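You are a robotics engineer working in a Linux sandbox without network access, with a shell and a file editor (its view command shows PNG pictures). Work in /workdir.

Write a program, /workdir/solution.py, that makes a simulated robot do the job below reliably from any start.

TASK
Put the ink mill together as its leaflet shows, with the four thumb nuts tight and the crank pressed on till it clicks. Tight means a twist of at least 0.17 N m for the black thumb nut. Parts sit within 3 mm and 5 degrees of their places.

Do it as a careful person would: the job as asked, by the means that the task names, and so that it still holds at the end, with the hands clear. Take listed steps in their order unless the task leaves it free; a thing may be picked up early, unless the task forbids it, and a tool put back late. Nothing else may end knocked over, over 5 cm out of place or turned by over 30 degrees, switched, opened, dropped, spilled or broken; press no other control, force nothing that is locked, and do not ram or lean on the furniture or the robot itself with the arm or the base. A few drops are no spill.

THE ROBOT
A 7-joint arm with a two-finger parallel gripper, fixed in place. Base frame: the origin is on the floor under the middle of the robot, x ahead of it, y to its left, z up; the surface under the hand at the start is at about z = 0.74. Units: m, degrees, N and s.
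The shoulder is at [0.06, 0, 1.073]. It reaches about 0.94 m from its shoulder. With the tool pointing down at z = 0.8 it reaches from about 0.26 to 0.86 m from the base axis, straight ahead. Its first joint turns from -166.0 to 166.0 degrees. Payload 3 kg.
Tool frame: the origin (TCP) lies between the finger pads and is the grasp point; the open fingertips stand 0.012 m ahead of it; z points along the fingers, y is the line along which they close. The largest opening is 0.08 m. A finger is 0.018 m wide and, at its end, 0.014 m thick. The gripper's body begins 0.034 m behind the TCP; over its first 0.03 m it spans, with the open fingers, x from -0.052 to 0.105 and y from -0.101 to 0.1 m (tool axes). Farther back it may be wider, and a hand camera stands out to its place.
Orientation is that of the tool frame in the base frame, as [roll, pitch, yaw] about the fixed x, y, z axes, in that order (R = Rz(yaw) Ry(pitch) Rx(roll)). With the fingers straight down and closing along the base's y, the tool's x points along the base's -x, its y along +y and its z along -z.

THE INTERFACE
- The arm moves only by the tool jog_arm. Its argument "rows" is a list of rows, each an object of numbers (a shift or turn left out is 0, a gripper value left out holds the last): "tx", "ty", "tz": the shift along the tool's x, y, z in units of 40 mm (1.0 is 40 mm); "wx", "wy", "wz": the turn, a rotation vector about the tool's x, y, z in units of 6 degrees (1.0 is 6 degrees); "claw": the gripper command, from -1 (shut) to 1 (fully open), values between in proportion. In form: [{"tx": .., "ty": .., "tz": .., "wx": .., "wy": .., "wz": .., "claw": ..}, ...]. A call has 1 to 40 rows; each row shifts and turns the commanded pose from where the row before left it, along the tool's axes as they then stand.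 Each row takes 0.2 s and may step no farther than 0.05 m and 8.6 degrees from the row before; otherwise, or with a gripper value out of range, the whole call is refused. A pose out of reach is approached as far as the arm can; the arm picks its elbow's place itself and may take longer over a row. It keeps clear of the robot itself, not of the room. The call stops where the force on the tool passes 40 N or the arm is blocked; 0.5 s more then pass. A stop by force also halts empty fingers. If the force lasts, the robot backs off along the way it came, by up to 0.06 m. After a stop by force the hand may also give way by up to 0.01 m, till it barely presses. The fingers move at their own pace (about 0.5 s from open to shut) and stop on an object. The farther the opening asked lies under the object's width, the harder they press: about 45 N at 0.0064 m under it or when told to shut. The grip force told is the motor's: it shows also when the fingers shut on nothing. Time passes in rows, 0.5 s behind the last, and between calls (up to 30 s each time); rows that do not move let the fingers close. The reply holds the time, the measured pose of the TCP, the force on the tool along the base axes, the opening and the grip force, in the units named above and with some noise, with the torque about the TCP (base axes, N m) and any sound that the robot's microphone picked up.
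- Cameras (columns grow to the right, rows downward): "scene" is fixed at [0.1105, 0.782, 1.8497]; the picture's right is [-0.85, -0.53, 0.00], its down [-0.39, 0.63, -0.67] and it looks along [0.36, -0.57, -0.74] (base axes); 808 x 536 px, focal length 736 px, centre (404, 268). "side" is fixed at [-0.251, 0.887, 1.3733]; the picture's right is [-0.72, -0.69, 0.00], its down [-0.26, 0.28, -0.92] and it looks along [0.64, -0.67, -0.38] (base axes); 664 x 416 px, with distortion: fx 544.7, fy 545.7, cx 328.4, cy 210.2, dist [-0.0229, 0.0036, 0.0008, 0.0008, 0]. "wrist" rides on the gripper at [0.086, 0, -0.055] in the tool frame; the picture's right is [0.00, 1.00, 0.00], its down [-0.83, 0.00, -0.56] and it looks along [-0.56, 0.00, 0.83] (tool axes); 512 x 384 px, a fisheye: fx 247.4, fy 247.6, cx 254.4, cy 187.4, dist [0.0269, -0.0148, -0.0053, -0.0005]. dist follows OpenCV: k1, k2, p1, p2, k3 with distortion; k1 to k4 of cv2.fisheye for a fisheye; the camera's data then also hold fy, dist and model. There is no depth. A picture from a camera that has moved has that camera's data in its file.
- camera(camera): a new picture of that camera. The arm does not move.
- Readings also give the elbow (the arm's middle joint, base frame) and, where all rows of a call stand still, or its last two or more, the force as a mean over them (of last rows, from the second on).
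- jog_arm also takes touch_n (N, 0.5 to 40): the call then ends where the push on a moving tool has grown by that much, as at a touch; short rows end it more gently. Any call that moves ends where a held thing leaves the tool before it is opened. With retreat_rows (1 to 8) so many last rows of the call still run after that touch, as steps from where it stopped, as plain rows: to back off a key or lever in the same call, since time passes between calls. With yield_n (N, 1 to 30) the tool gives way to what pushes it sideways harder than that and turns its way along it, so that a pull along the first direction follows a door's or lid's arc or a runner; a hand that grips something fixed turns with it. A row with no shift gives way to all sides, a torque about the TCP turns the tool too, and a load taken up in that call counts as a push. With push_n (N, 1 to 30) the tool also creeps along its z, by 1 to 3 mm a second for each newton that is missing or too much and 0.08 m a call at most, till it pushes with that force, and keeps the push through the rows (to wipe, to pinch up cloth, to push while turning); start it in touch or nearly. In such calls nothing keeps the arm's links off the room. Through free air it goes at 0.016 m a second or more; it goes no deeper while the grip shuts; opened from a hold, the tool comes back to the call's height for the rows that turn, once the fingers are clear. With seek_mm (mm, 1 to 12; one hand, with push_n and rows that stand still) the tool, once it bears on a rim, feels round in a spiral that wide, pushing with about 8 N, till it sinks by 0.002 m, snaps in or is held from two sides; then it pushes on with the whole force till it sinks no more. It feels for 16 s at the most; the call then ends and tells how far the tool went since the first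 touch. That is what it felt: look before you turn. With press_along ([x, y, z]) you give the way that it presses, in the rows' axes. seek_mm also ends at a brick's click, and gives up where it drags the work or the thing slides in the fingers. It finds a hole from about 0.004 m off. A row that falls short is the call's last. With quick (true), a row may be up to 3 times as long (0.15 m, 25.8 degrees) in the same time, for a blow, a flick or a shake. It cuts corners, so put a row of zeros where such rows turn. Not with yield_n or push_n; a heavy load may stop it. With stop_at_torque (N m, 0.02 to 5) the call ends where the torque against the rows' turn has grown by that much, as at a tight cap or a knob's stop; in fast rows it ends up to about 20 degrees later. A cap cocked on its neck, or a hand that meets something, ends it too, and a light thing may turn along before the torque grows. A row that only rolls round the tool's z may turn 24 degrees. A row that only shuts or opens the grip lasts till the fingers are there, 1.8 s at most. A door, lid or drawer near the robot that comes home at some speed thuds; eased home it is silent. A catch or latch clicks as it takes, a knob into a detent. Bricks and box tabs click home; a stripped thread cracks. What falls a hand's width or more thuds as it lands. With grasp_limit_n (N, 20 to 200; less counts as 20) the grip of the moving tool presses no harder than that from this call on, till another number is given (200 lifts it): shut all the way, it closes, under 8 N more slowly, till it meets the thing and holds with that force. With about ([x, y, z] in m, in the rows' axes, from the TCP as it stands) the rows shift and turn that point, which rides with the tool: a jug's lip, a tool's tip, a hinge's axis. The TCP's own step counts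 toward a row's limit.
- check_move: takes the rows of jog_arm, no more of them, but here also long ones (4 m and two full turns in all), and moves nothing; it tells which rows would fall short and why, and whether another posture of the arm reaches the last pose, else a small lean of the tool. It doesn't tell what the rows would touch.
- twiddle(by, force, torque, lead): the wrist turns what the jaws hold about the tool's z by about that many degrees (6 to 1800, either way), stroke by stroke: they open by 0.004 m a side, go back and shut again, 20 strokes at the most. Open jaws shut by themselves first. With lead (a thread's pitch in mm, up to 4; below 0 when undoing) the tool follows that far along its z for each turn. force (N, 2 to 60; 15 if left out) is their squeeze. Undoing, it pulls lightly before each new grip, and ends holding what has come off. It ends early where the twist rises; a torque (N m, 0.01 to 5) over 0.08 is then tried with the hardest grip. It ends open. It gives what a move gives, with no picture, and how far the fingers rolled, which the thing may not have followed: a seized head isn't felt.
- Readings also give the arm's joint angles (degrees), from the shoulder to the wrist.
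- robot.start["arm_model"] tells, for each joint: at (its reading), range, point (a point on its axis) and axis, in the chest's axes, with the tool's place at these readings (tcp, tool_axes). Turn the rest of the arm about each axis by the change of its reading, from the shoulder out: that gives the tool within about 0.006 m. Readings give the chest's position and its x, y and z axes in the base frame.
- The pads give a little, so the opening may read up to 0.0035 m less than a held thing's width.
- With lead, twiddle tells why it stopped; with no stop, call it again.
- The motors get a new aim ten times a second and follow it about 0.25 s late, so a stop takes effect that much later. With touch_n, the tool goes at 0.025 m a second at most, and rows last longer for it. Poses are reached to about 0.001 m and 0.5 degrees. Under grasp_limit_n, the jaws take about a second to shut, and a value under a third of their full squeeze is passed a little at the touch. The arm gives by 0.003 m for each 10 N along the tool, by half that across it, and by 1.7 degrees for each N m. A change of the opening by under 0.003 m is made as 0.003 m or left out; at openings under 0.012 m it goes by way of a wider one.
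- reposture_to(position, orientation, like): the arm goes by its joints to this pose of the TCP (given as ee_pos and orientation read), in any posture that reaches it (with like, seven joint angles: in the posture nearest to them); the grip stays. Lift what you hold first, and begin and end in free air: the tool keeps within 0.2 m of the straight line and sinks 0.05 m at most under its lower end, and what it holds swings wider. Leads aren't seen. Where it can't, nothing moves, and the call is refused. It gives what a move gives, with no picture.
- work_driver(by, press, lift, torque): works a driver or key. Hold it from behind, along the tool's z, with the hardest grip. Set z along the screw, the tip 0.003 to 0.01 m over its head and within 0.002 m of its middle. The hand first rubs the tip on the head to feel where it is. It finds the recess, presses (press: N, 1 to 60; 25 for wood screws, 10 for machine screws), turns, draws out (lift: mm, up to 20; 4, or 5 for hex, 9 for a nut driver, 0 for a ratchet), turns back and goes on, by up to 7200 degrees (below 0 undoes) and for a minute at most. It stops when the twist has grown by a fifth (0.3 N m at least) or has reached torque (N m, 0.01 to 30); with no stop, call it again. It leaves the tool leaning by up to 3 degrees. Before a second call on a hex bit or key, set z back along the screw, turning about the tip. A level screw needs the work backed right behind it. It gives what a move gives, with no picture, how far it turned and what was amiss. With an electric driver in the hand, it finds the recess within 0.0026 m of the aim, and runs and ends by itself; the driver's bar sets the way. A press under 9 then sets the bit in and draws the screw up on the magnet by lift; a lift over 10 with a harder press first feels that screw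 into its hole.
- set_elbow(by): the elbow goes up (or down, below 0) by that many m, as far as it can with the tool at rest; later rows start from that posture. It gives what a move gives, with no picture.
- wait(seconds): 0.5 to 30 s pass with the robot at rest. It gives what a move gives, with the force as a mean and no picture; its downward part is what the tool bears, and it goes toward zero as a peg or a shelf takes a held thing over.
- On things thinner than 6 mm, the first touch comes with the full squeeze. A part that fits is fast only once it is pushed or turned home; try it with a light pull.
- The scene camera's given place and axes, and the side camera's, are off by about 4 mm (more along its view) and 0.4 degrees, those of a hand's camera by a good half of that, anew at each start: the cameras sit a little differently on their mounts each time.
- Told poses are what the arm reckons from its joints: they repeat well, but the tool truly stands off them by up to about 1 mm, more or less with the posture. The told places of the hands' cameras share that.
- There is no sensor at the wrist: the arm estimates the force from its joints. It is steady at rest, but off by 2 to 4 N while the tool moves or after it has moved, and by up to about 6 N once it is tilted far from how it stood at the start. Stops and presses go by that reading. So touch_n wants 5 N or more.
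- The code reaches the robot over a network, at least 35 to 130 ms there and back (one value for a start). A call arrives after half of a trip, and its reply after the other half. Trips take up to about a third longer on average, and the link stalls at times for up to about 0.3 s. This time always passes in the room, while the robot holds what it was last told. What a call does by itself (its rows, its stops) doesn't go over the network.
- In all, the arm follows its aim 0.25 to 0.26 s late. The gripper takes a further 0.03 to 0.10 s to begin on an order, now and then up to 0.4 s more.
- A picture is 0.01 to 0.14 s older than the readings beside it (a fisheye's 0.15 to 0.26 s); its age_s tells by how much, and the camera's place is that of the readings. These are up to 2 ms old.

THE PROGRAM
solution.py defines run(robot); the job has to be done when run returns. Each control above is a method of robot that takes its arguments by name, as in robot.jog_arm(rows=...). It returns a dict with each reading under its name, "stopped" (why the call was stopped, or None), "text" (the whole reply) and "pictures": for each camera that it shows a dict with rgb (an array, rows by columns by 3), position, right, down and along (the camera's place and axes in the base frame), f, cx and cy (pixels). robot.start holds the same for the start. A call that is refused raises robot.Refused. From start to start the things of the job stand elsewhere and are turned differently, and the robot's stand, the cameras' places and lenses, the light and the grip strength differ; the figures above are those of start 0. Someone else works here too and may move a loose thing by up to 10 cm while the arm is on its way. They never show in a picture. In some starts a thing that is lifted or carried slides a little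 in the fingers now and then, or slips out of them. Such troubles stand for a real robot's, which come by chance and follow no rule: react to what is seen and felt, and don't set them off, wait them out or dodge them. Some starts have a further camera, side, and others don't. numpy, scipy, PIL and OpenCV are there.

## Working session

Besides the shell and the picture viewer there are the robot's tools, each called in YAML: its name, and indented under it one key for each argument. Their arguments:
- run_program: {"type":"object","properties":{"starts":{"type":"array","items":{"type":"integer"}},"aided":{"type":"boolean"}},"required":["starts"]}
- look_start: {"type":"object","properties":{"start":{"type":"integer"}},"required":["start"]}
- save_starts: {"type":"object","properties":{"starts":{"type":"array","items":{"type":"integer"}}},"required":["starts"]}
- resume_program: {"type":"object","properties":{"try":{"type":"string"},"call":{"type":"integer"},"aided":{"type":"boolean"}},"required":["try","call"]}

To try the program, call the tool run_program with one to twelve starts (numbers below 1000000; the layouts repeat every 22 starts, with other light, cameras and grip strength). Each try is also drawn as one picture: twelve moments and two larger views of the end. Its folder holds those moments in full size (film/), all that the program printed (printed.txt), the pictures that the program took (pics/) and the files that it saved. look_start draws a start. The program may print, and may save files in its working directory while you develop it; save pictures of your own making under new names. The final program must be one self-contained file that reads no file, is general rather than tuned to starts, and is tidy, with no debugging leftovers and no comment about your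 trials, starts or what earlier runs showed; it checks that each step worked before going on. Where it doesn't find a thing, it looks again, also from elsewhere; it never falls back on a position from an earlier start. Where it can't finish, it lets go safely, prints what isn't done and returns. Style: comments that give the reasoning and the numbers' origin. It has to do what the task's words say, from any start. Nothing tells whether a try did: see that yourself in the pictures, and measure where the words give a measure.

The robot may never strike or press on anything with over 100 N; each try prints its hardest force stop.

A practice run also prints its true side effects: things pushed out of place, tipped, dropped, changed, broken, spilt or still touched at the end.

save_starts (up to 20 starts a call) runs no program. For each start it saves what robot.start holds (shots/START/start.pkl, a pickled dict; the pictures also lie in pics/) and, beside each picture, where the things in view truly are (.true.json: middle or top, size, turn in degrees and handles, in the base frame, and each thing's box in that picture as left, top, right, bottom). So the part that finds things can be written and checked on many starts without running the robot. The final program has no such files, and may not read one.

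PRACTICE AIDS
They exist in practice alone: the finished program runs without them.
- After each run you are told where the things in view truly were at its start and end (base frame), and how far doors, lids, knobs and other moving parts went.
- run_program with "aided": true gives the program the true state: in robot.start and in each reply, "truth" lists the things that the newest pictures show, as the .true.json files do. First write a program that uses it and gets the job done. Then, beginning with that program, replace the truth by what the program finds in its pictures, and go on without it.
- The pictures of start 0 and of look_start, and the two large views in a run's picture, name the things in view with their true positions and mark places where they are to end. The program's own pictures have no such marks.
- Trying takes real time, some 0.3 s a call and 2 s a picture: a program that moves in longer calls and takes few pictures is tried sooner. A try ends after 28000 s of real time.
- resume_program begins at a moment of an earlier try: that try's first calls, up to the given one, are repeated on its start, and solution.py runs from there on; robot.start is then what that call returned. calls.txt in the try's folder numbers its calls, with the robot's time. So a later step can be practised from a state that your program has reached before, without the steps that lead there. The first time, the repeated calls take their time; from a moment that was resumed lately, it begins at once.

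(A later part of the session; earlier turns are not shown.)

```bash
cd /workdir/dev && cat lg.py; python lg.py 032_start98 290 420 | cut -c1-200
```

```text
import sys,glob,re
d=glob.glob(f'/workdir/runs/{sys.argv[1]}')[0]; a,b=int(sys.argv[2]),int(sys.argv[3]); c=0
for l in open(d+'/log.txt'):
    if l[0].isdigit(): c=int(l.split()[0])
    if a<=c<=b and not l.startswith('# picture') and not l.endswith('camera\n'):
        l=re.sub(r'jog_arm |stops so far: \d+, the hardest at \d+ N|mean force: \[.*?\]|; the commanded pose.*| t=[\d.]+| e=[\d.]+'+('' if 'q' in sys.argv else r'| q=\[.*?\]'),'',l.rstrip())
        if '#' not in sys.argv or l[0]=='#': print(l.replace(', ',' ').replace('the force on the tool changed by as much as was asked','touch')[:230])
290 ((rows 1)) p=[0.4788 0.4425 0.8352] F=[-0.5 -4.6 -2.0] M=[0.41 0.14 -0.07] w=0.0292 g=0.1 
291 ((rows 14)) p=[0.4764 0.4426 0.8361] F=[-0.3 -2.8 -1.7] M=[0.25 -0.11 -0.02] w=0.0292 g=0.0
292 ((rows 2)) p=[0.4762 0.4415 0.8363] F=[0.4 -3.6 -1.3] M=[0.39 0.06 -0.1] w=0.0292 g=0.1
293 ((rows 1)) p=[0.476 0.4419 0.8363] F=[-1.9 -2.8 -1.9] M=[0.41 0.04 -0.06] w=0.0234 g=18.6 
294 ((rows 13)) p=[0.4777 0.4433 0.8359] F=[3.1 2.7 -1.2] M=[0.18 0.07 0.07] w=0.023 g=16.8
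295 ((rows 1)) p=[0.4778 0.4433 0.8359] F=[-0.9 -2.5 -1.0] M=[0.25 0.0 0.0] w=0.0288 g=0.1 
296 ((rows 14)) p=[0.4764 0.4419 0.8361] F=[0.8 -2.7 -0.5] M=[0.35 0.06 -0.12] w=0.0288 g=0.1
297 ((rows 2)) p=[0.4757 0.442 0.8343] F=[1.5 -2.8 -0.9] M=[0.36 0.08 -0.1] w=0.0288 g=0.1
298 ((rows 1)) p=[0.4758 0.4419 0.8344] F=[1.5 -3.3 -0.4] M=[0.49 0.15 -0.11] w=0.0234 g=18.2 
299 ((rows 13)) p=[0.478 0.4431 0.8342] F=[6.5 1.3 -0.4] M=[0.35 0.04 0.08] w=0.023 g=16.7
300 ((rows 1)) p=[0.478 0.4431 0.8342] F=[-0.5 -3.0 -0.8] M=[0.37 0.01 0.03] w=0.0299 g=0.0 
301 ((rows 14)) p=[0.4763 0.4421 0.835] F=[0.4 -2.6 -4.0] M=[0.21 0.02 -0.07] w=0.0299 g=0.0
302 ((rows 2)) p=[0.4764 0.4422 0.8338] F=[0.2 -1.9 -4.0] M=[0.14 0.07 0.06] w=0.0299 g=0.0
303 ((rows 1)) p=[0.4764 0.4422 0.8338] F=[-0.2 -2.5 -3.4] M=[0.12 0.06 0.02] w=0.0234 g=18.0 
304 ((rows 32)) p=[0.4679 0.4559 0.8346] F=[2.2 -1.2 -0.7] M=[0.22 0.14 -0.05] w=0.0216 g=0.5 stopped in row 12: the held thing left the tool
305 ((rows 1)) p=[0.4662 0.4554 0.8346] F=[1.0 -2.9 -2.7] M=[0.34 0.1 -0.1] w=0.0299 g=0.0 
306 ((rows 5)) p=[0.4517 0.4522 0.8342] F=[-3.9 -4.5 -2.6] M=[0.32 -0.05 -0.15] w=0.0295 g=0.1  / stopped in row 5: the force on the tool passed its limit at 55 N (the readings are from after the stop
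307 ((rows 7)) p=[0.4764 0.4414 0.8348] F=[-0.5 -2.4 -3.1] M=[0.22 -0.14 0.11] w=0.0328 g=0.1 
308 ((rows 1)) p=[0.4764 0.4414 0.8348] F=[-0.4 -2.5 -3.1] M=[0.23 -0.14 0.11] w=0.0295 g=0.2  / 
309 ((rows 1)) p=[0.4762 0.4416 0.8347] F=[-0.8 -2.8 -2.3] M=[0.24 -0.04 0.03] w=0.0295 g=0.0 
310 ((rows 1)) p=[0.4765 0.4412 0.8347] F=[-0.7 -1.6 -1.3] M=[0.08 -0.16 -0.03] w=0.0295 g=0.1 
311 ((rows 1)) p=[0.4761 0.4415 0.8347] F=[-0.4 -2.5 -0.1] M=[0.34 -0.04 -0.09] w=0.0295 g=0.0 
312 ((rows 1)) p=[0.4765 0.4411 0.8346] F=[-1.7 -0.4 -2.6] M=[0.07 -0.13 -0.08] w=0.0295 g=0.1 
313 ((rows 1)) p=[0.4763 0.4413 0.8346] F=[0.2 -1.7 -2.7] M=[0.17 -0.01 -0.02] w=0.0295 g=0.0 
314 ((rows 1)) p=[0.4766 0.441 0.8346] F=[-0.4 -3.2 -1.6] M=[0.32 -0.01 0.05] w=0.0295 g=0.1 
315 ((rows 1)) p=[0.4765 0.441 0.8345] F=[-0.8 -4.9 -2.8] M=[0.5 -0.12 -0.03] w=0.0295 g=0.0 
316 ((rows 1)) p=[0.4762 0.4413 0.8345] F=[-0.5 -2.4 -2.0] M=[0.22 -0.05 -0.04] w=0.0295 g=0.1 
317 ((rows 1)) p=[0.4762 0.4416 0.8345] F=[1.3 -4.0 -2.4] M=[0.48 0.11 -0.07] w=0.0295 g=0.2 
318 ((rows 1)) p=[0.4764 0.4413 0.8343] F=[0.4 -2.5 -1.9] M=[0.28 0.13 -0.06] w=0.0295 g=0.1 
319 ((rows 1)) p=[0.4763 0.4414 0.8344] F=[-0.5 -3.9 -1.6] M=[0.44 0.0 -0.04] w=0.0295 g=0.0 
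320 ((rows 1)) p=[0.476 0.4417 0.8345] F=[-0.1 -4.9 -3.6] M=[0.59 -0.09 -0.05] w=0.0295 g=0.1 
321 ((rows 1)) p=[0.4765 0.4412 0.8345] F=[-0.4 -3.1 -3.5] M=[0.27 -0.07 -0.1] w=0.0295 g=0.0 
322 ((rows 1)) p=[0.4761 0.4416 0.8345] F=[1.1 -1.5 -1.3] M=[0.15 0.09 -0.02] w=0.0295 g=0.0 
323 ((rows 1)) p=[0.4765 0.4411 0.8344] F=[0.6 -2.7 -2.3] M=[0.23 0.04 -0.11] w=0.0295 g=0.0 
324 ((rows 1)) p=[0.4762 0.4414 0.8344] F=[-0.6 -3.8 -3.2] M=[0.43 -0.02 0.02] w=0.0295 g=0.1 
325 ((rows 1)) p=[0.4766 0.4409 0.8344] F=[-0.9 -4.2 -1.4] M=[0.43 0.03 -0.06] w=0.0295 g=0.1 
326 ((rows 1)) p=[0.4756 0.4414 0.8343] F=[-0.3 -3.9 -3.9] M=[0.35 -0.01 0.01] w=0.0295 g=0.0 
327 ((rows 1)) p=[0.4762 0.4411 0.8343] F=[0.6 -2.6 -4.0] M=[0.18 0.16 0.02] w=0.0295 g=0.0 
328 ((rows 1)) p=[0.4761 0.4412 0.8343] F=[1.2 0.0 -1.2] M=[-0.03 0.1 -0.05] w=0.0295 g=0.0 
# twists 0.0294 -0.034 [0.03 -0.03 -0.09 -0.08 -0.02 0.05 -0.03 -0.04 -0.07 -0.06 -0.04 -0.05 -0.1 -0.02 -0.11 0.02 -0.06 0.01 0.02 -0.05]
329 ((rows 1)) p=[0.4762 0.4411 0.8343] F=[1.3 -0.2 -1.2] M=[-0.01 0.11 -0.05] w=0.0295 g=0.0  / 
330 ((rows 6)) p=[0.4759 0.4412 0.8342] F=[-1.1 -3.2 -2.2] M=[0.42 -0.04 -0.05] w=0.0295 g=0.0 
331 ((rows 2)) p=[0.4765 0.4419 0.8343] F=[-0.2 -4.3 -1.9] M=[0.53 0.12 -0.11] w=0.0295 g=0.1 
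332 ((rows 1)) p=[0.4763 0.4421 0.8343] F=[-0.5 -3.7 -1.4] M=[0.37 0.14 -0.1] w=0.0227 g=31.1  / 
333 ((rows 1)) p=[0.4762 0.4423 0.8343] F=[0.4 -2.3 -1.9] M=[0.14 -0.08 -0.1] w=0.0227 g=30.9 
334 ((rows 1)) p=[0.4761 0.4424 0.8342] F=[0.6 -2.4 -2.0] M=[0.21 0.05 0.06] w=0.0227 g=31.3 
335 ((rows 1)) p=[0.476 0.4426 0.834] F=[0.2 -3.4 -2.4] M=[0.37 0.05 -0.18] w=0.0227 g=31.5 
336 ((rows 1)) p=[0.4759 0.4428 0.8339] F=[-1.8 -3.6 -2.8] M=[0.54 -0.01 -0.06] w=0.0227 g=31.4 
337 ((rows 1)) p=[0.4758 0.4429 0.8339] F=[-3.1 -2.2 -2.3] M=[0.36 -0.1 -0.03] w=0.0227 g=31.2 
338 ((rows 1)) p=[0.4758 0.4431 0.8339] F=[-2.1 -1.8 -1.1] M=[0.38 -0.02 -0.06] w=0.0227 g=30.8 
339 ((rows 1)) p=[0.4759 0.4434 0.8339] F=[-1.1 -0.1 -0.5] M=[0.45 0.09 0.03] w=0.0227 g=31.1 
340 ((rows 1)) p=[0.4759 0.4435 0.8339] F=[-0.2 0.7 -1.1] M=[0.2 -0.07 -0.08] w=0.0227 g=30.6 
341 ((rows 1)) p=[0.4759 0.4437 0.8339] F=[-2.6 1.3 -1.0] M=[0.32 -0.33 0.03] w=0.0227 g=30.2 
342 ((rows 1)) p=[0.4759 0.4439 0.8339] F=[-1.6 3.7 -0.7] M=[0.35 -0.3 0.06] w=0.0227 g=31.0 
343 ((rows 1)) p=[0.4761 0.444 0.8339] F=[-1.4 2.3 -0.9] M=[0.42 -0.29 -0.04] w=0.0227 g=31.2 
344 ((rows 1)) p=[0.4761 0.4442 0.8339] F=[-2.9 0.9 -2.6] M=[0.59 -0.33 -0.01] w=0.0227 g=30.8 
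345 ((rows 1)) p=[0.4762 0.4443 0.8339] F=[-1.7 3.8 -0.4] M=[0.53 -0.41 0.09] w=0.0227 g=30.8 
346 ((rows 1)) p=[0.4763 0.4445 0.8339] F=[-0.7 4.4 -2.0] M=[0.5 -0.46 0.04] w=0.0227 g=30.2 
347 ((rows 1)) p=[0.4764 0.4446 0.834] F=[0.2 4.3 -2.6] M=[0.35 -0.12 0.11] w=0.0227 g=30.6 
348 ((rows 1)) p=[0.4765 0.4447 0.834] F=[-2.5 4.8 -2.1] M=[0.36 -0.32 -0.01] w=0.0227 g=31.6 
349 ((rows 1)) p=[0.4766 0.4449 0.834] F=[-1.2 3.8 -2.9] M=[0.5 -0.28 0.13] w=0.0227 g=31.0 
350 ((rows 1)) p=[0.4767 0.445 0.834] F=[0.2 4.2 -3.9] M=[0.4 -0.31 -0.02] w=0.0227 g=31.1 
351 ((rows 1)) p=[0.4768 0.4451 0.834] F=[1.8 4.3 -2.5] M=[0.64 -0.47 0.04] w=0.0227 g=31.1 
352 ((rows 2)) p=[0.4768 0.4451 0.834] F=[4.0 11.0 -2.5] M=[0.54 -0.38 -0.01] w=0.0227 g=30.9 
353 ((rows 1)) p=[0.4768 0.4451 0.834] F=[4.1 15.1 -2.1] M=[0.14 -0.12 0.05] w=0.0227 g=31.6 
354 ((rows 2)) p=[0.4767 0.445 0.834] F=[7.6 22.8 -4.9] M=[0.21 -0.24 0.03] w=0.0227 g=30.7 
# twists 0 0.0219 [-0.1 0.06 -0.18 -0.06 -0.03 -0.06 0.03 -0.08 0.03 0.06 -0.04 -0.01 0.09 0.04 0.11 -0.01 0.13 -0.02 0.04 0.05]
355 ((rows 1)) p=[0.4769 0.4449 0.8341] F=[-0.9 -2.5 -2.4] M=[0.16 -0.09 -0.1] w=0.0295 g=0.0  /  / stopped in row 1: the force on the tool passed its limit at 40 N (the readings are from after the st
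356 ((rows 1)) p=[0.4768 0.4451 0.834] F=[-0.9 -2.5 -2.3] M=[0.15 -0.09 -0.09] w=0.0295 g=0.1  / 
357 ((rows 6)) p=[0.4764 0.4452 0.8343] F=[0.9 -2.0 -2.8] M=[0.21 0.09 -0.19] w=0.0295 g=0.1 
358 ((rows 2)) p=[0.4767 0.4417 0.8339] F=[-0.3 -1.9 -2.7] M=[0.27 0.13 -0.08] w=0.0295 g=0.0 
359 ((rows 1)) p=[0.4766 0.4417 0.8338] F=[-0.3 -2.0 -2.7] M=[0.27 0.13 -0.08] w=0.0295 g=0.1  / 
360 ((rows 1)) p=[0.4763 0.4419 0.8338] F=[0.4 -3.7 -3.0] M=[0.37 0.06 0.02] w=0.0295 g=0.0 
361 ((rows 1)) p=[0.4765 0.4418 0.8338] F=[1.0 -2.9 -1.7] M=[0.28 0.09 0.04] w=0.0295 g=0.0 
362 ((rows 1)) p=[0.4762 0.442 0.8338] F=[0.3 -2.9 -3.5] M=[0.3 0.15 -0.08] w=0.0295 g=0.1 
363 ((rows 1)) p=[0.4766 0.4416 0.8338] F=[-0.2 -2.7 -2.9] M=[0.28 -0.06 0.04] w=0.0295 g=0.0 
364 ((rows 1)) p=[0.4764 0.4417 0.8337] F=[0.8 -2.9 -1.1] M=[0.26 0.04 0.02] w=0.0295 g=0.1 
365 ((rows 1)) p=[0.4764 0.4417 0.8337] F=[-0.4 -3.7 -1.4] M=[0.44 0.1 -0.02] w=0.0299 g=0.7 
366 ((rows 1)) p=[0.4756 0.4427 0.8339] F=[-1.5 -1.7 -1.3] M=[0.35 0.05 -0.11] w=0.0299 g=0.7 
367 ((rows 1)) p=[0.4768 0.4417 0.8342] F=[0.7 -4.1 -1.5] M=[0.29 0.1 -0.06] w=0.0295 g=0.1 
368 ((rows 1)) p=[0.4758 0.442 0.8341] F=[-0.1 -2.2 -3.4] M=[0.26 -0.04 -0.04] w=0.0295 g=0.1 
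369 ((rows 1)) p=[0.476 0.4418 0.8341] F=[0.6 -1.6 -4.5] M=[0.07 0.03 0.05] w=0.0295 g=0.0 
370 ((rows 1)) p=[0.476 0.4418 0.8341] F=[-0.4 -3.2 -2.5] M=[0.34 -0.07 -0.05] w=0.0295 g=0.1 
371 ((rows 1)) p=[0.476 0.4417 0.8341] F=[-1.7 -3.7 -2.5] M=[0.31 -0.17 0.01] w=0.0295 g=0.1 
372 ((rows 1)) p=[0.4771 0.4424 0.8342] F=[0.5 -4.4 -2.0] M=[0.44 0.13 -0.02] w=0.0295 g=0.1 
373 ((rows 1)) p=[0.4765 0.4422 0.8346] F=[1.6 -3.0 -2.0] M=[0.37 0.08 -0.18] w=0.0295 g=0.0 
374 ((rows 1)) p=[0.4769 0.4417 0.8345] F=[-0.2 -2.6 -2.3] M=[0.27 -0.04 -0.13] w=0.0295 g=0.0 
375 ((rows 1)) p=[0.4759 0.4423 0.8342] F=[1.3 -2.2 -1.6] M=[0.2 0.11 -0.1] w=0.0295 g=0.1 
376 ((rows 1)) p=[0.4766 0.4418 0.8343] F=[0.8 -3.1 -2.9] M=[0.36 0.0 -0.24] w=0.0295 g=0.1 
377 ((rows 1)) p=[0.4767 0.4417 0.8343] F=[0.5 -3.3 -1.9] M=[0.38 -0.03 -0.09] w=0.0295 g=0.1 
378 ((rows 1)) p=[0.4767 0.4418 0.8344] F=[0.9 -1.8 -1.0] M=[0.12 0.01 -0.05] w=0.0295 g=0.0 
379 ((rows 1)) p=[0.4761 0.4421 0.8343] F=[-0.5 -2.1 -1.0] M=[0.27 0.03 -0.16] w=0.0295 g=0.0 
# twists 0.0294 -0.0734 [0.02 0.04 -0.08 0.04 0.02 -0.02 -0.11 -0.06 -0.04 0.05 -0.05 0.01 -0.02 -0.18 -0.13 -0.1 -0.24 -0.09 -0.05 -0.16]
380 ((rows 1)) p=[0.4761 0.4422 0.8343] F=[-0.4 -2.0 -1.0] M=[0.26 0.04 -0.16] w=0.0295 g=0.1  / 
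381 ((rows 6)) p=[0.4765 0.4421 0.8343] F=[0.3 -3.9 -3.0] M=[0.46 0.09 0.0] w=0.0295 g=0.1 
382 ((rows 2)) p=[0.4765 0.4425 0.8334] F=[1.1 -3.1 -4.0] M=[0.28 0.05 0.03] w=0.0295 g=0.1 
383 ((rows 1)) p=[0.4766 0.4424 0.8334] F=[1.3 -3.3 -3.9] M=[0.28 0.06 0.03] w=0.023 g=31.1  / 
384 ((rows 1)) p=[0.4765 0.4425 0.8334] F=[0.0 -3.4 -2.8] M=[0.49 0.13 0.11] w=0.023 g=31.0 
385 ((rows 1)) p=[0.4764 0.4427 0.8334] F=[1.1 -2.0 -2.1] M=[0.28 0.07 -0.02] w=0.023 g=30.9 
386 ((rows 1)) p=[0.4764 0.4428 0.8334] F=[-0.8 -1.8 -0.8] M=[0.24 0.01 -0.04] w=0.023 g=30.8 
387 ((rows 1)) p=[0.4763 0.443 0.8334] F=[2.1 -2.1 -1.7] M=[0.44 0.05 -0.06] w=0.023 g=31.4 
388 ((rows 1)) p=[0.4761 0.4431 0.8332] F=[-0.7 -1.4 -0.8] M=[0.35 0.05 0.1] w=0.023 g=30.9 
389 ((rows 1)) p=[0.4754 0.443 0.8333] F=[-2.5 -2.3 -0.5] M=[0.66 0.3 0.39] w=0.023 g=30.7 
390 ((rows 1)) p=[0.4742 0.4435 0.8334] F=[-5.5 -2.4 -1.2] M=[0.71 0.01 0.27] w=0.0234 g=30.7 
391 ((rows 1)) p=[0.4727 0.4437 0.8337] F=[-8.4 -0.4 -0.6] M=[0.66 0.22 0.32] w=0.0238 g=31.2 
392 ((rows 2)) p=[0.4726 0.4436 0.8337] F=[-18.4 -1.2 1.2] M=[0.69 0.17 0.23] w=0.0234 g=31.2 
393 ((rows 1)) p=[0.4718 0.4442 0.8334] F=[-19.9 -0.7 0.9] M=[0.72 0.15 0.29] w=0.0238 g=31.3 
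394 ((rows 2)) p=[0.4718 0.4442 0.8334] F=[-30.4 1.2 2.5] M=[0.75 0.12 0.19] w=0.0234 g=30.8 
395 ((rows 1)) p=[0.4707 0.4448 0.8333] F=[-31.5 1.1 3.3] M=[0.91 0.17 0.34] w=0.023 g=30.6 
396 ((rows 2)) p=[0.4701 0.4451 0.8334] F=[-6.3 -6.1 1.9] M=[0.66 -0.01 0.03] w=0.0227 g=30.9  / stopped in row 2: the force on the tool passed its limit at 45 N (the readings are from after the stop)
397 ((rows 1)) p=[0.4697 0.4461 0.8333] F=[-4.6 -1.2 0.2] M=[0.62 0.01 0.2] w=0.0227 g=31.3 
398 ((rows 2)) p=[0.4696 0.446 0.8333] F=[-19.8 2.5 0.6] M=[0.6 -0.09 0.15] w=0.0227 g=30.7 
399 ((rows 1)) p=[0.4695 0.4468 0.8336] F=[-21.4 2.5 2.9] M=[1.03 0.16 0.36] w=0.0227 g=30.6 
400 ((rows 2)) p=[0.4695 0.4467 0.8336] F=[-34.6 8.8 4.0] M=[0.97 0.07 0.26] w=0.0227 g=31.0 
401 ((rows 1)) p=[0.4691 0.4476 0.8337] F=[-31.9 13.4 2.5] M=[0.83 0.55 0.37] w=0.0227 g=30.7 
402 ((rows 2)) p=[0.4689 0.4476 0.8338] F=[-1.9 -3.0 -2.3] M=[0.67 0.15 0.02] w=0.0227 g=30.9  / stopped in row 2: the force on the tool passed its limit at 54 N (the readings are from after the stop)
403 ((rows 1)) p=[0.4685 0.4488 0.8338] F=[-1.3 0.1 -3.3] M=[0.49 0.36 0.26] w=0.0227 g=31.0 
404 ((rows 2)) p=[0.4684 0.4489 0.8338] F=[-17.8 10.4 -0.2] M=[0.39 0.2 0.18] w=0.0227 g=30.1 
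405 ((rows 1)) p=[0.4687 0.4494 0.8337] F=[-18.4 12.8 0.4] M=[0.81 0.12 0.43] w=0.0227 g=30.7 
406 ((rows 2)) p=[0.4685 0.4494 0.8338] F=[-4.3 -2.7 -1.1] M=[0.73 0.07 0.08] w=0.0227 g=31.4  / stopped in row 2: the force on the tool passed its limit at 43 N (the readings are from after the stop)
407 ((rows 1)) p=[0.4679 0.4514 0.8339] F=[-4.1 1.6 -1.4] M=[0.51 -0.21 -0.14] w=0.0212 g=30.9 
408 ((rows 2)) p=[0.4678 0.4513 0.8339] F=[-20.2 21.2 -0.4] M=[0.27 -0.33 -0.03] w=0.0209 g=30.9 
409 ((rows 1)) p=[0.4686 0.452 0.8338] F=[-17.3 22.5 -0.7] M=[0.56 -0.01 0.16] w=0.0209 g=31.0 
410 ((rows 2)) p=[0.4684 0.4521 0.8339] F=[-2.1 -0.2 -1.2] M=[0.38 -0.14 -0.05] w=0.0209 g=31.4  / stopped in row 2: the force on the tool passed its limit at 51 N (the readings are from after the sto
411 ((rows 1)) p=[0.4682 0.4534 0.834] F=[1.0 4.1 -0.7] M=[0.36 0.08 0.07] w=0.0202 g=31.5 
412 ((rows 2)) p=[0.4681 0.4533 0.8341] F=[-12.8 27.5 -1.2] M=[0.26 0.09 0.06] w=0.0202 g=31.0 
413 ((rows 1)) p=[0.4684 0.454 0.8343] F=[-11.9 26.1 -2.2] M=[0.57 0.24 0.51] w=0.0202 g=31.2 
414 ((rows 2)) p=[0.4683 0.4541 0.8344] F=[0.6 -2.1 -2.2] M=[0.46 0.14 -0.02] w=0.0202 g=31.0  / stopped in row 2: the force on the tool passed its limit at 46 N (the readings are from after the stop)
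415 ((rows 1)) p=[0.4636 0.4589 0.8346] F=[-0.7 -1.3 -1.2] M=[0.34 -0.07 0.0] w=0.0 g=23.9  / stopped in row 1: the held thing left the tool
416 ((rows 3)) p=[0.4612 0.4566 0.8347] F=[-4.6 0.6 0.0] M=[0.37 -0.17 -0.06] w=0.0 g=24.7  / stopped in row 3: the force on the tool passed its limit at 40 N (the readings are from after the stop)
# twists 0 0.265 [0.11 -0.02 -0.04 -0.06 0.1 0.39 0.28 0.32 0.3 0.35 0.22 0.39 0.39 0.27 0.47 -0.1 0.2 0.09 0.53 0.03]
417 ((rows 1)) p=[0.461 0.4568 0.8347] F=[-1.7 -3.5 -1.0] M=[0.47 -0.23 -0.16] w=0.0292 g=0.1  / 
418 ((rows 6)) p=[0.4657 0.4524 0.8791] F=[1.1 -3.1 -0.8] M=[0.3 0.14 -0.21] w=0.0292 g=0.1 
# frame 0.444 [-0.4 0.7 0.0 | -0.0 0.2 0.0]
# seated 0.956 1.22 (0.954 1) [0.1 1.4 1.2 | 1.3 -0.1 -0.0]
# ======== step 13 call 419 cpu 73.4
420 ((rows 18)) p=[0.2832 0.7431 0.8109] F=[0.4 -2.6 -2.3] M=[0.3 -0.02 -0.15] w=0.0371 g=0.1 
```

```bash
cd /workdir/dev && cat p4_arm.py; sed -n 283,307p p6_job.py
```

```text
# ---------------------------------------------------------------- the arm

DOWN = pose(R=np.diag([-1.0, 1.0, -1.0]))  # fingers down, camera on the side of -x
FINGERTIP, WIDEST = 0.012, 0.08  # beyond the TCP, and the jaws' opening, by the task
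FLANGE_TO_TCP, WRIST_OFFSET = 0.21, 0.088  # from the arm model's joint axes
UPPER_ARM, FOREARM = 0.3266, 0.3928  # shoulder to elbow to wrist
FOREARM_RADIUS = 0.075  # from the fixed cameras' pictures, with some air
LONGEST = 0.7145  # of the two together, with the elbow still bent the right way
TOUCH = 6  # N; the force reading is off by up to 4 N in motion
WARY = {"touch_n": 2 * TOUCH}  # on a long way it drifts by more


def posture(T):
    """The elbow and the wrist's centre, and the angles of joints 6 and 7, with the tool at T.

    This is the posture of longest reach: elbow up, wrist on the shoulder's side.
    """
    axis = T[:3, 2]
    top = T[:3, 3] - FLANGE_TO_TCP * axis
    toward = unit(SHOULDER - top - ((SHOULDER - top) @ axis) * axis)
    wrist = top + WRIST_OFFSET * toward
    reach = np.linalg.norm(wrist - SHOULDER)
    out = (wrist - SHOULDER) / reach
    along = np.clip((UPPER_ARM ** 2 - FOREARM ** 2 + reach ** 2) / (2 * reach),  # law of cosines
                    -UPPER_ARM, UPPER_ARM)
    elbow = (SHOULDER + along * out
             + np.sqrt(UPPER_ARM ** 2 - along ** 2) * unit((axis @ out) * out - axis))
    forearm = unit(wrist - elbow)
    bend = np.degrees(np.arctan2(-forearm @ toward, forearm @ axis))
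    roll = np.degrees(np.arctan2(-toward @ T[:3, 1], toward @ T[:3, 0]))
    return elbow, wrist, bend, (roll + 225) % 360 - 225


def polar(T):
    """A pose as distance and bearing from the shoulder, height, lean (two numbers) and spin.

    The spin is cut where the last joint can't go, so that going from one spin
    to another never takes that joint past its ends.
    """
    bearing = heading(T[:3, 3] - SHOULDER)
    R = (turn(EZ, -bearing) @ T)[:3, :3]
    lean = unit(np.cross(-EZ, R[:, 2])) * angle(-EZ, R[:, 2])
    spin = heading(-(Rotation.from_rotvec(-lean, degrees=True).apply(R[:, 0])))
    return np.array([np.linalg.norm((T[:3, 3] - SHOULDER)[:2]), bearing, T[2, 3], *lean[:2],
                     (spin + 135) % 360 - 135])


def from_polar(x):
    lean = pose(R=Rotation.from_rotvec((x[3], x[4], 0), degrees=True).as_matrix())
    return (shift(*SHOULDER[:2], x[2]) @ turn(EZ, x[1]) @ shift(x[0]) @ lean
            @ turn(EZ, x[5]) @ DOWN)


def straight(A, B, step, degrees=7.0):
    """Poses on the straight way from A (left out) to B."""
    distance, turned = gap(A, B)
    n = max(1, int(np.ceil(max(distance / step, turned / degrees))))
    x = numbers(inv(A) @ B)
    return [A @ motion(x * k / n) for k in range(1, n + 1)]


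def curved(*stops):
    """Poses on the way through polar stops, the first left out.

    Steps of 35 mm and 7.5 degrees stay within a row's limits of 50 mm and 8.6 degrees.
    """
    poses = []
    for x, y in zip(stops, stops[1:]):
        change = np.abs(y - x)
        far = np.linalg.norm([change[0], max(x[0], y[0]) * np.radians(change[1]), change[2]])
        turned = abs(y[1] + y[5] - x[1] - x[5]) + np.hypot(*change[3:5]) + 0.8 * change[1]
        n = int(np.ceil(max(far / 0.035, turned / 7.5) - 0.01))
        poses += [from_polar(x + (y - x) * (k + 1) / n) for k in range(n)]
    return poses


def within_reach(T, slack=0):
    """Whether the arm gets there with room left in its elbow and its last two joints.

    The limits are the arm model's ranges less a margin. A slack of 1 loosens
    them a little, one of -1 tightens them.
    """
    _, wrist, bend, roll = posture(T)
    return (0.21 - 0.02 * slack < np.linalg.norm(wrist - SHOULDER) < LONGEST + 0.002 * slack
            and -5 < bend < 160 and abs(roll + 45) < 147 + 10 * slack)


def eased(x):
    """A polar pose, drawn in or stood up by as little as the arm needs to get there."""
    for share, pull in itertools.product((1, 0.8, 0.6, 0.4), np.arange(0, 0.05, 0.005)):
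        y = x * (1, 1, 1, share, share, 1) - (pull, 0, 0, 0, 0, 0)
        if within_reach(from_polar(y)):
            return y
    return x


class Arm:
    """The robot's controls in terms of poses. `T` is the tool's measured pose."""

    def __init__(self, robot):
        self.robot, self.clicks = robot, 0
        self.read(robot.start)

    def read(self, reply):
        self.T = pose(reply["ee_pos"],
                      Rotation.from_euler("xyz", reply["orientation"], degrees=True).as_matrix())
        self.force = np.array(reply["contact_force"])  #DEV
        self.twist = -np.array(reply["wrist_torque"]) @ self.T[:3, 2]  # against a clockwise roll
        self.width, self.elbow = reply["width"], reply["elbow"]
        self.stopped, self.text = reply["stopped"], reply["text"]
        self.clicks += "snap" in self.text or "click" in self.text

    def follow(self, poses, opening=None, **options):
        """Moves through the poses, one a row. Tells whether it came to the last.

        Rows are counted from the measured pose, so the arm's lag never adds up.
        Their units are 40 mm and 6 degrees, and a call takes 40 of them.
        """
        rows = []
        for before, after in zip([self.T, *poses], poses):
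            x = numbers(inv(before) @ after)
            rows.append(dict(zip(("tx", "ty", "tz", "wx", "wy", "wz"),
                                 map(float, np.r_[x[:3] / 0.04, np.degrees(x[3:]) / 6]))))
        if opening is not None:
            rows[0]["claw"] = float(np.clip(opening / 0.04 - 1, -1, 1))
        for first in range(0, len(rows), 40):
            self.read(self.robot.jog_arm(rows=rows[first:first + 40], **options))
            if self.stopped or "out of reach" in self.text:
                return False
        return True

    def move(self, T, step=0.02, **options):
        """Goes straight to T and rests a moment, so that a picture would be a fresh one."""
        return self.follow([*straight(self.T, T, step), T], **options)

    def swing(self, distance, bearing, height, spin=0, **options):
        """Takes the open hand, fingers down, to a polar pose: up first, or down last."""
        here, there = polar(self.T), np.array([distance, bearing, TABLE_Z + height, 0, 0, spin])
        lower = here if here[2] < there[2] else there
        corner = np.r_[lower[:2], max(here[2], there[2]), there[3:]]
        self.raise_elbow()
        self.follow([*curved(here, corner, there), from_polar(there)], WIDEST, **options)

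    def feel(self, T, step=0.004, touch=TOUCH):
        """Goes straight to T unless it touches something. Tells whether the way was free."""
        return self.follow(straight(self.T, T, step), touch_n=touch)

    def settle(self, T, tolerance=0.5 * MM, degrees=0.4):
        """Nudges the tool to T. The joints stick and then jump by up to 1 mm, so nudges shrink."""
        for gain in (0.9, 0.7, 0.6, 0.5):
            if alike(self.T, T, tolerance, degrees):
                return
            self.move(self.T @ motion(gain * numbers(inv(self.T) @ T)))

    def roll(self, degrees, step=20.0):
        """Turns the tool about its own axis, clockwise as seen from behind; a row may roll 24."""
        n = max(1, int(np.ceil(abs(degrees) / step)))
        self.read(self.robot.jog_arm(rows=[{"wz": float(degrees) / n / 6}] * n))

    def press(self, way, force, **options):
        """Pushes that way (base axes) for a second."""
        along = [float(a) for a in way @ self.T[:3, :3]]
        self.read(self.robot.jog_arm(rows=[{}] * 5, push_n=force, press_along=along, **options))

    def grip(self, opening):
        if not self.follow([self.T], opening=opening):  # a jolt halts the fingers
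            self.follow([self.T], opening=opening)

    def raise_elbow(self):
        """Left to itself the elbow drifts sideways, till a joint of the shoulder is at its end."""
        if np.linalg.norm(self.elbow - posture(self.T)[0]) > 0.08:
            self.read(self.robot.set_elbow(by=0.3))
            note("elbow", np.linalg.norm(self.elbow - posture(self.T)[0]))  #DEV

    def untangle(self):
        """Takes a fresh posture with the elbow up, over all things, so that it meets nothing."""
        _, bearing, _, *turned = polar(self.T)
        self.move(raised(self.T, 0.04))
        self.move(from_polar((0.55, bearing, TABLE_Z + 0.38, *turned)), 0.03)
        T = from_polar((0.55, bearing, TABLE_Z + 0.38, 0, 0, 0))
        try:
            self.read(self.robot.reposture_to(
                position=T[:3, 3].tolist(), like=[float(bearing), 0, 0, 105, 0, 70, -45],
                orientation=Rotation.from_matrix(T[:3, :3]).as_euler("xyz", degrees=True).tolist()))
        except self.robot.Refused:
            self.raise_elbow()
            self.miss(self.hold.part, "it slipped out of the fingers")

    def check_hold(self, view):
        """Measures how the part sits in the jaws, where it may slide. Tells if that is clear."""
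        self.check_grip()
        part, cover = self.hold.part, self.bench.cover(self.hold.part)

        def tried(in_hand, spread, reaches):
            T, support = fit(part.kind.shape, [view], view.tool @ in_hand,
                             spread, reaches, cover, view.tool)
            # Colours count for little here: the part is in the hand's shadow.
            support *= min(1, 0.7 + 0.4 * part.kind.likeness(view, T, cover)[0])
            # A fit that lies in one of the pads, or not between them, has caught the wrong edges.
            outside = not on_pads(part.kind, inv(view.tool) @ T, 0, 1)
            aside = abs((inv(view.tool) @ T - self.as_taken)[1, 3])
            return support - 0.1 * max(0, aside / MM - 1.5) - 0.3 * outside, T

        mark, T = tried(self.hold.in_hand, AS_TAKEN, (4, 3, 2))
        if mark < 0.85:  # starts are spread over the pads, a fit's reach apart
            slides = [shift(x * MM, 0, z * MM) @ turn(EY, a) @ self.as_taken
                      for x in (0, -7, 7) for z in (0, 6, 12) for a in (0, -15, 15)]
            if part.kind is HOPPER:  # its round rim can also roll between the pads
                slides += [self.hold.in_hand @ turn(EZ, a) for a in range(-16, 17, 4)]
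            found = [tried(slide, SLID, (10, 6, 4, 3, 2)) for slide in (self.hold.in_hand, *slides)]
            # Of fits that are about as good, the one that has slid least is the likeliest.
```

```bash
cd /workdir/dev && python lg.py 032_start98 255 308 q | cut -c1-230; grep -n "^30[3-6] " ../runs/032_start98/log.txt | cut -c1-900; ls ../runs/032_start98 ../runs/032_start98/film
```

```text
# in hand 0.023 0.983 [-0.4 -0.3 0.5 | -0.0 0.2 0.0]
256 ((rows 27)) p=[0.4767 0.442 0.8634] F=[1.3 -3.0 -1.5] M=[0.38 0.17 -0.11] w=0.023 g=30.8 q=[61 27 -14 115 10 38 -5]
# or slid 0.732 0.772 [-0.4 -0.1 0.6 | -0.1 -1.5 0.0]
# in hand 0.023 0.732 [0.0 -0.0 0.1 | 0.0 -0.0 0.0]
# frame 0.77 [-1.7 0.4 -1.1 | -0.0 0.1 -0.0]
258 ((rows 5) (touch_n 6)) p=[0.4743 0.4426 0.8452] F=[-1.0 -2.6 -1.6] M=[0.37 -0.05 0.17] w=0.023 g=30.8 q=[60 29 -13 115 11 37 -5]
259 ((rows 2)) p=[0.4756 0.4418 0.8454] F=[-1.1 -2.8 -2.1] M=[0.33 -0.05 0.04] w=0.023 g=31.0 q=[60 29 -13 115 10 37 -6]
260 ((rows 2)) p=[0.4749 0.4411 0.8463] F=[-0.2 -4.3 -0.8] M=[0.41 -0.1 -0.13] w=0.023 g=30.8 q=[60 29 -13 116 11 36 -6]
261 ((rows 2)) p=[0.4751 0.441 0.8454] F=[-0.8 -3.7 -1.6] M=[0.59 -0.03 0.02] w=0.023 g=30.8 q=[60 29 -13 115 11 37 -6]
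262 ((rows 2)) p=[0.4751 0.441 0.8454] F=[-0.9 -3.8 -1.6] M=[0.58 -0.04 0.01] w=0.023 g=31.4 q=[60 29 -13 115 11 37 -6]
263 ((rows 5) (touch_n 6)) p=[0.4759 0.4416 0.8417] F=[-0.4 -3.0 -1.4] M=[0.3 -0.07 0.11] w=0.023 g=30.9 q=[60 30 -13 115 11 36 -6] stopped in row 3: touch
# felt 7.67 [-0.7 -0.6 -7.7 | -0.1 0.0 -0.2] [-0.4 -3 -1.4]
264 ((rows 12)) p=[0.4757 0.4451 0.8414] F=[2.7 3.8 -2.6] M=[0.21 -0.17 -0.05] w=0.023 g=31.1 q=[75 33 -28 114 24 39 70]
265 ((rows 1)) p=[0.4757 0.4451 0.8414] F=[-0.8 -3.4 -0.3] M=[0.31 -0.26 -0.1] w=0.0292 g=0.0 q=[75 33 -28 114 23 39 70] 
266 ((rows 13)) p=[0.4749 0.4426 0.8417] F=[-0.3 -0.8 -0.2] M=[0.1 -0.06 0.02] w=0.0292 g=0.1 q=[28 30 19 114 -16 38 -159]
267 ((rows 2)) p=[0.477 0.4422 0.8393] F=[0.7 -2.4 -0.2] M=[0.14 0.07 -0.01] w=0.0292 g=0.1 q=[28 31 19 114 -16 38 -159]
268 ((rows 1)) p=[0.4767 0.4425 0.8392] F=[0.3 -2.8 0.5] M=[0.23 0.08 -0.03] w=0.0234 g=18.4 q=[28 31 19 114 -16 38 -159] 
269 ((rows 13)) p=[0.4779 0.4432 0.8386] F=[3.9 3.4 -1.4] M=[0.19 0.0 0.01] w=0.023 g=17.0 q=[75 34 -29 114 25 39 74]
270 ((rows 1)) p=[0.478 0.4433 0.8387] F=[-1.4 -1.8 -1.7] M=[0.21 -0.11 0.03] w=0.0299 g=0.2 q=[75 34 -29 113 25 39 74] 
271 ((rows 14)) p=[0.4762 0.4427 0.8399] F=[0.8 -3.0 -1.2] M=[0.25 0.06 -0.1] w=0.0299 g=0.0 q=[27 31 20 114 -16 38 -160]
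272 ((rows 2)) p=[0.4764 0.4423 0.8383] F=[-0.2 -2.0 -0.6] M=[0.21 0.1 0.01] w=0.0299 g=0.1 q=[28 31 19 114 -16 37 -159]
273 ((rows 1)) p=[0.4762 0.4424 0.8383] F=[-0.5 -1.9 -0.7] M=[0.22 0.06 -0.05] w=0.023 g=17.8 q=[28 31 19 114 -17 37 -159] 
274 ((rows 13)) p=[0.4787 0.4426 0.8375] F=[6.2 4.5 -0.5] M=[-0.04 0.25 -0.11] w=0.023 g=18.5 q=[75 34 -29 114 25 39 74]
275 ((rows 1)) p=[0.4787 0.4426 0.8376] F=[0.2 -2.0 -0.7] M=[0.11 0.18 -0.1] w=0.0292 g=0.1 q=[75 34 -29 113 25 39 74] 
276 ((rows 14)) p=[0.4768 0.4415 0.8382] F=[0.4 -2.7 -2.3] M=[0.17 0.02 -0.08] w=0.0292 g=0.1 q=[27 31 20 114 -17 37 -160]
277 ((rows 2)) p=[0.4758 0.4424 0.8382] F=[1.0 -3.3 -0.8] M=[0.27 0.07 -0.01] w=0.0292 g=0.1 q=[27 31 20 114 -17 38 -158]
278 ((rows 1)) p=[0.476 0.4419 0.8382] F=[1.1 -4.0 -0.5] M=[0.32 0.11 -0.03] w=0.0234 g=18.5 q=[27 31 20 114 -17 38 -159] 
279 ((rows 13)) p=[0.4772 0.4439 0.8379] F=[3.7 1.7 -2.3] M=[0.4 0.02 -0.08] w=0.023 g=17.2 q=[74 34 -28 113 25 39 74]
280 ((rows 1)) p=[0.4772 0.4439 0.838] F=[0.3 -4.7 -2.5] M=[0.41 0.03 -0.08] w=0.0292 g=0.0 q=[74 34 -28 113 25 39 75] 
281 ((rows 14)) p=[0.4763 0.443 0.8377] F=[-0.3 -4.3 -1.1] M=[0.44 -0.09 -0.09] w=0.0292 g=0.0 q=[27 32 20 114 -17 38 -160]
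282 ((rows 2)) p=[0.476 0.4425 0.8377] F=[1.4 -2.3 -0.9] M=[0.19 0.23 -0.06] w=0.0292 g=0.0 q=[27 31 20 114 -17 37 -159]
283 ((rows 1)) p=[0.4763 0.4423 0.8378] F=[1.9 -2.9 -1.1] M=[0.26 0.21 -0.07] w=0.0234 g=17.8 q=[27 31 20 114 -17 37 -159] 
284 ((rows 13)) p=[0.4778 0.4432 0.8372] F=[5.5 1.6 -0.7] M=[0.15 0.21 0.05] w=0.023 g=17.0 q=[75 34 -28 113 25 39 75]
285 ((rows 1)) p=[0.4778 0.4432 0.8373] F=[0.6 -2.9 -0.9] M=[0.19 0.14 0.02] w=0.0288 g=0.1 q=[74 34 -28 113 25 39 75] 
286 ((rows 14)) p=[0.4759 0.4419 0.8381] F=[0.0 -3.8 -3.6] M=[0.39 0.02 -0.04] w=0.0288 g=0.1 q=[27 31 20 114 -17 37 -159]
287 ((rows 2)) p=[0.4768 0.4425 0.8358] F=[0.9 -2.8 -4.5] M=[0.33 0.09 0.0] w=0.0288 g=0.2 q=[27 32 20 114 -17 37 -158]
288 ((rows 1)) p=[0.4767 0.4425 0.8357] F=[0.8 -2.7 -4.6] M=[0.33 0.09 0.01] w=0.0234 g=18.4 q=[27 32 20 114 -17 37 -158] 
289 ((rows 13)) p=[0.4787 0.4425 0.8352] F=[7.0 0.8 -2.1] M=[0.33 0.27 -0.07] w=0.0234 g=18.6 q=[74 34 -28 113 25 39 74]
290 ((rows 1)) p=[0.4788 0.4425 0.8352] F=[-0.5 -4.6 -2.0] M=[0.41 0.14 -0.07] w=0.0292 g=0.1 q=[74 34 -28 113 25 39 75] 
291 ((rows 14)) p=[0.4764 0.4426 0.8361] F=[-0.3 -2.8 -1.7] M=[0.25 -0.11 -0.02] w=0.0292 g=0.0 q=[26 32 21 114 -18 37 -159]
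292 ((rows 2)) p=[0.4762 0.4415 0.8363] F=[0.4 -3.6 -1.3] M=[0.39 0.06 -0.1] w=0.0292 g=0.1 q=[27 32 20 114 -18 37 -158]
293 ((rows 1)) p=[0.476 0.4419 0.8363] F=[-1.9 -2.8 -1.9] M=[0.41 0.04 -0.06] w=0.0234 g=18.6 q=[27 32 20 114 -18 37 -158] 
294 ((rows 13)) p=[0.4777 0.4433 0.8359] F=[3.1 2.7 -1.2] M=[0.18 0.07 0.07] w=0.023 g=16.8 q=[74 34 -28 113 24 38 75]
295 ((rows 1)) p=[0.4778 0.4433 0.8359] F=[-0.9 -2.5 -1.0] M=[0.25 0.0 0.0] w=0.0288 g=0.1 q=[74 34 -28 113 24 38 75] 
296 ((rows 14)) p=[0.4764 0.4419 0.8361] F=[0.8 -2.7 -0.5] M=[0.35 0.06 -0.12] w=0.0288 g=0.1 q=[26 32 21 114 -18 37 -158]
297 ((rows 2)) p=[0.4757 0.442 0.8343] F=[1.5 -2.8 -0.9] M=[0.36 0.08 -0.1] w=0.0288 g=0.1 q=[26 32 21 114 -18 37 -158]
298 ((rows 1)) p=[0.4758 0.4419 0.8344] F=[1.5 -3.3 -0.4] M=[0.49 0.15 -0.11] w=0.0234 g=18.2 q=[26 32 21 114 -18 37 -158] 
299 ((rows 13)) p=[0.478 0.4431 0.8342] F=[6.5 1.3 -0.4] M=[0.35 0.04 0.08] w=0.023 g=16.7 q=[74 34 -28 113 25 38 74]
300 ((rows 1)) p=[0.478 0.4431 0.8342] F=[-0.5 -3.0 -0.8] M=[0.37 0.01 0.03] w=0.0299 g=0.0 q=[74 34 -28 113 25 38 74] 
301 ((rows 14)) p=[0.4763 0.4421 0.835] F=[0.4 -2.6 -4.0] M=[0.21 0.02 -0.07] w=0.0299 g=0.0 q=[25 32 22 114 -19 37 -158]
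302 ((rows 2)) p=[0.4764 0.4422 0.8338] F=[0.2 -1.9 -4.0] M=[0.14 0.07 0.06] w=0.0299 g=0.0 q=[25 32 22 114 -19 37 -157]
303 ((rows 1)) p=[0.4764 0.4422 0.8338] F=[-0.2 -2.5 -3.4] M=[0.12 0.06 0.02] w=0.0234 g=18.0 q=[25 32 22 114 -19 37 -157] 
304 ((rows 32)) p=[0.4679 0.4559 0.8346] F=[2.2 -1.2 -0.7] M=[0.22 0.14 -0.05] w=0.0216 g=0.5 q=[44 30 4 114 -2 35 -74] stopped in row 12: the held thing left the tool
305 ((rows 1)) p=[0.4662 0.4554 0.8346] F=[1.0 -2.9 -2.7] M=[0.34 0.1 -0.1] w=0.0299 g=0.0 q=[44 30 4 114 -2 35 -74] 
306 ((rows 5)) p=[0.4517 0.4522 0.8342] F=[-3.9 -4.5 -2.6] M=[0.32 -0.05 -0.15] w=0.0295 g=0.1 q=[29 31 20 116 -16 37 -143]  / stopped in row 5: the force on the tool passed its limit at 55 N (the readings are from after the stop)
307 ((rows 7)) p=[0.4764 0.4414 0.8348] F=[-0.5 -2.4 -3.1] M=[0.22 -0.14 0.11] w=0.0328 g=0.1 q=[25 32 22 114 -19 37 -158] 
308 ((rows 1)) p=[0.4764 0.4414 0.8348] F=[-0.4 -2.5 -3.1] M=[0.23 -0.14 0.11] w=0.0295 g=0.2 q=[25 32 22 114 -19 37 -158]  / 
542:303 jog_arm ((rows 1)) t=574.0 p=[0.4764, 0.4422, 0.8338] F=[-0.2, -2.5, -3.4] M=[0.12, 0.06, 0.02] w=0.0234 g=18.0 e=0.06 q=[25, 32, 22, 114, -19, 37, -157] mean force: [0.19, -1.76, -3.91]
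543:304 jog_arm ((rows 32)) t=577.3 p=[0.4679, 0.4559, 0.8346] F=[2.2, -1.2, -0.7] M=[0.22, 0.14, -0.05] w=0.0216 g=0.5 e=0.01 q=[44, 30, 4, 114, -2, 35, -74] stopped in row 12: the held thing left the tool; the commanded pose is now the measured one
544:305 jog_arm ((rows 1)) t=578.3 p=[0.4662, 0.4554, 0.8346] F=[1.0, -2.9, -2.7] M=[0.34, 0.1, -0.1] w=0.0299 g=0.0 e=0.01 q=[44, 30, 4, 114, -2, 35, -74] mean force: [1.72, -2.33, -2.59]
545:306 jog_arm ((rows 5)) t=580.1 p=[0.4517, 0.4522, 0.8342] F=[-3.9, -4.5, -2.6] M=[0.32, -0.05, -0.15] w=0.0295 g=0.1 e=0.05 q=[29, 31, 20, 116, -16, 37, -143] stops so far: 1, the hardest at 55 N / stopped in row 5: the force on the tool passed its limit at 55 N (the readings are from after the stop); the commanded pose is now the measured one
../runs/032_start98:
c002.pkl
c004.pkl
c006.pkl
c008.pkl
c010.pkl
c012.pkl
c014.pkl
c016.pkl
c018.pkl
c020.pkl
c022.pkl
c024.pkl
c029.pkl
c031.pkl
c040.pkl
c042.pkl
c047.pkl
c049.pkl
c055.pkl
c057.pkl
c062.pkl
c064.pkl
c073.pkl
c075.pkl
c080.pkl
c082.pkl
c084.pkl
c092.pkl
c094.pkl
c099.pkl
c101.pkl
c110.pkl
c112.pkl
c117.pkl
c119.pkl
c124.pkl
c126.pkl
c128.pkl
c130.pkl
c132.pkl
c134.pkl
c139.pkl
c141.pkl
c147.pkl
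c149.pkl
c151.pkl
c156.pkl
c158.pkl
c165.pkl
c167.pkl
c172.pkl
c174.pkl
c183.pkl
c185.pkl
c190.pkl
c192.pkl
c201.pkl
c203.pkl
c208.pkl
c210.pkl
c216.pkl
c218.pkl
c223.pkl
c225.pkl
c234.pkl
c236.pkl
c241.pkl
c243.pkl
c248.pkl
c250.pkl
c255.pkl
c257.pkl
c419.pkl
c421.pkl
c426.pkl
c428.pkl
c527.pkl
c529.pkl
c534.pkl
c536.pkl
c630.pkl
c632.pkl
c637.pkl
c639.pkl
c791.pkl
c793.pkl
c798.pkl
c800.pkl
c809.pkl
c812.pkl
c814.pkl
c816.pkl
c818.pkl
c820.pkl
c822.pkl
c824.pkl
c829.pkl
c831.pkl
c840.pkl
c842.pkl
c847.pkl
c849.pkl
c858.pkl
c860.pkl
c862.pkl
calls.txt
film
film.png
log.txt
pics
printed.txt
s024near.jpg
s029held.jpg
s031held.jpg
s040in.jpg
s042near.jpg
s047held.jpg
s049held.jpg
s055in.jpg
s057near.jpg
s062held.jpg
s064held.jpg
s073in.jpg
s075near.jpg
s080held.jpg
s082held.jpg
s084held.jpg
s092in.jpg
s094near.jpg
s099held.jpg
s101held.jpg
s110in.jpg
s112near.jpg
s117held.jpg
s119held.jpg
s124in.jpg
s134near.jpg
s139held.jpg
s141held.jpg
s149study0.jpg
s149study1.jpg
s151near.jpg
s156held.jpg
s158held.jpg
s165in.jpg
s167near.jpg
s172held.jpg
s174held.jpg
s183in.jpg
s185near.jpg
s190held.jpg
s192held.jpg
s201in.jpg
s203near.jpg
s208held.jpg
s210held.jpg
s216in.jpg
s218near.jpg
s223held.jpg
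s225held.jpg
s234in.jpg
s236near.jpg
s241held.jpg
s243held.jpg
s248in.jpg
s250near.jpg
s255held.jpg
s257held.jpg
s419in.jpg
s421near.jpg
s426held.jpg
s428held.jpg
s527in.jpg
s529near.jpg
s534held.jpg
s536held.jpg
s630in.jpg
s632near.jpg
s637held.jpg
s639held.jpg
s791in.jpg
s793near.jpg
s798held.jpg
s800held.jpg
s809in.jpg
s814study0.jpg
s814study1.jpg
s824near.jpg
s829held.jpg
s831held.jpg
s840in.jpg
s842near.jpg
s847held.jpg
s849held.jpg
s858in.jpg
s862in.jpg
solution.py
state0.pkl
state1.pkl
state10.pkl
state11.pkl
state12.pkl
state13.pkl
state14.pkl
state15.pkl
state16.pkl
state17.pkl
state18.pkl
state2.pkl
state3.pkl
state4.pkl
state5.pkl
state6.pkl
state7.pkl
state8.pkl
state9.pkl

../runs/032_start98/film:
00_0s.png
01_71s.png
02_115s.png
03_152s.png
04_234s.png
05_334s.png
06_462s.png
07_641s.png
08_876s.png
09_1024s.png
10_1196s.png
11_1328s.png
```

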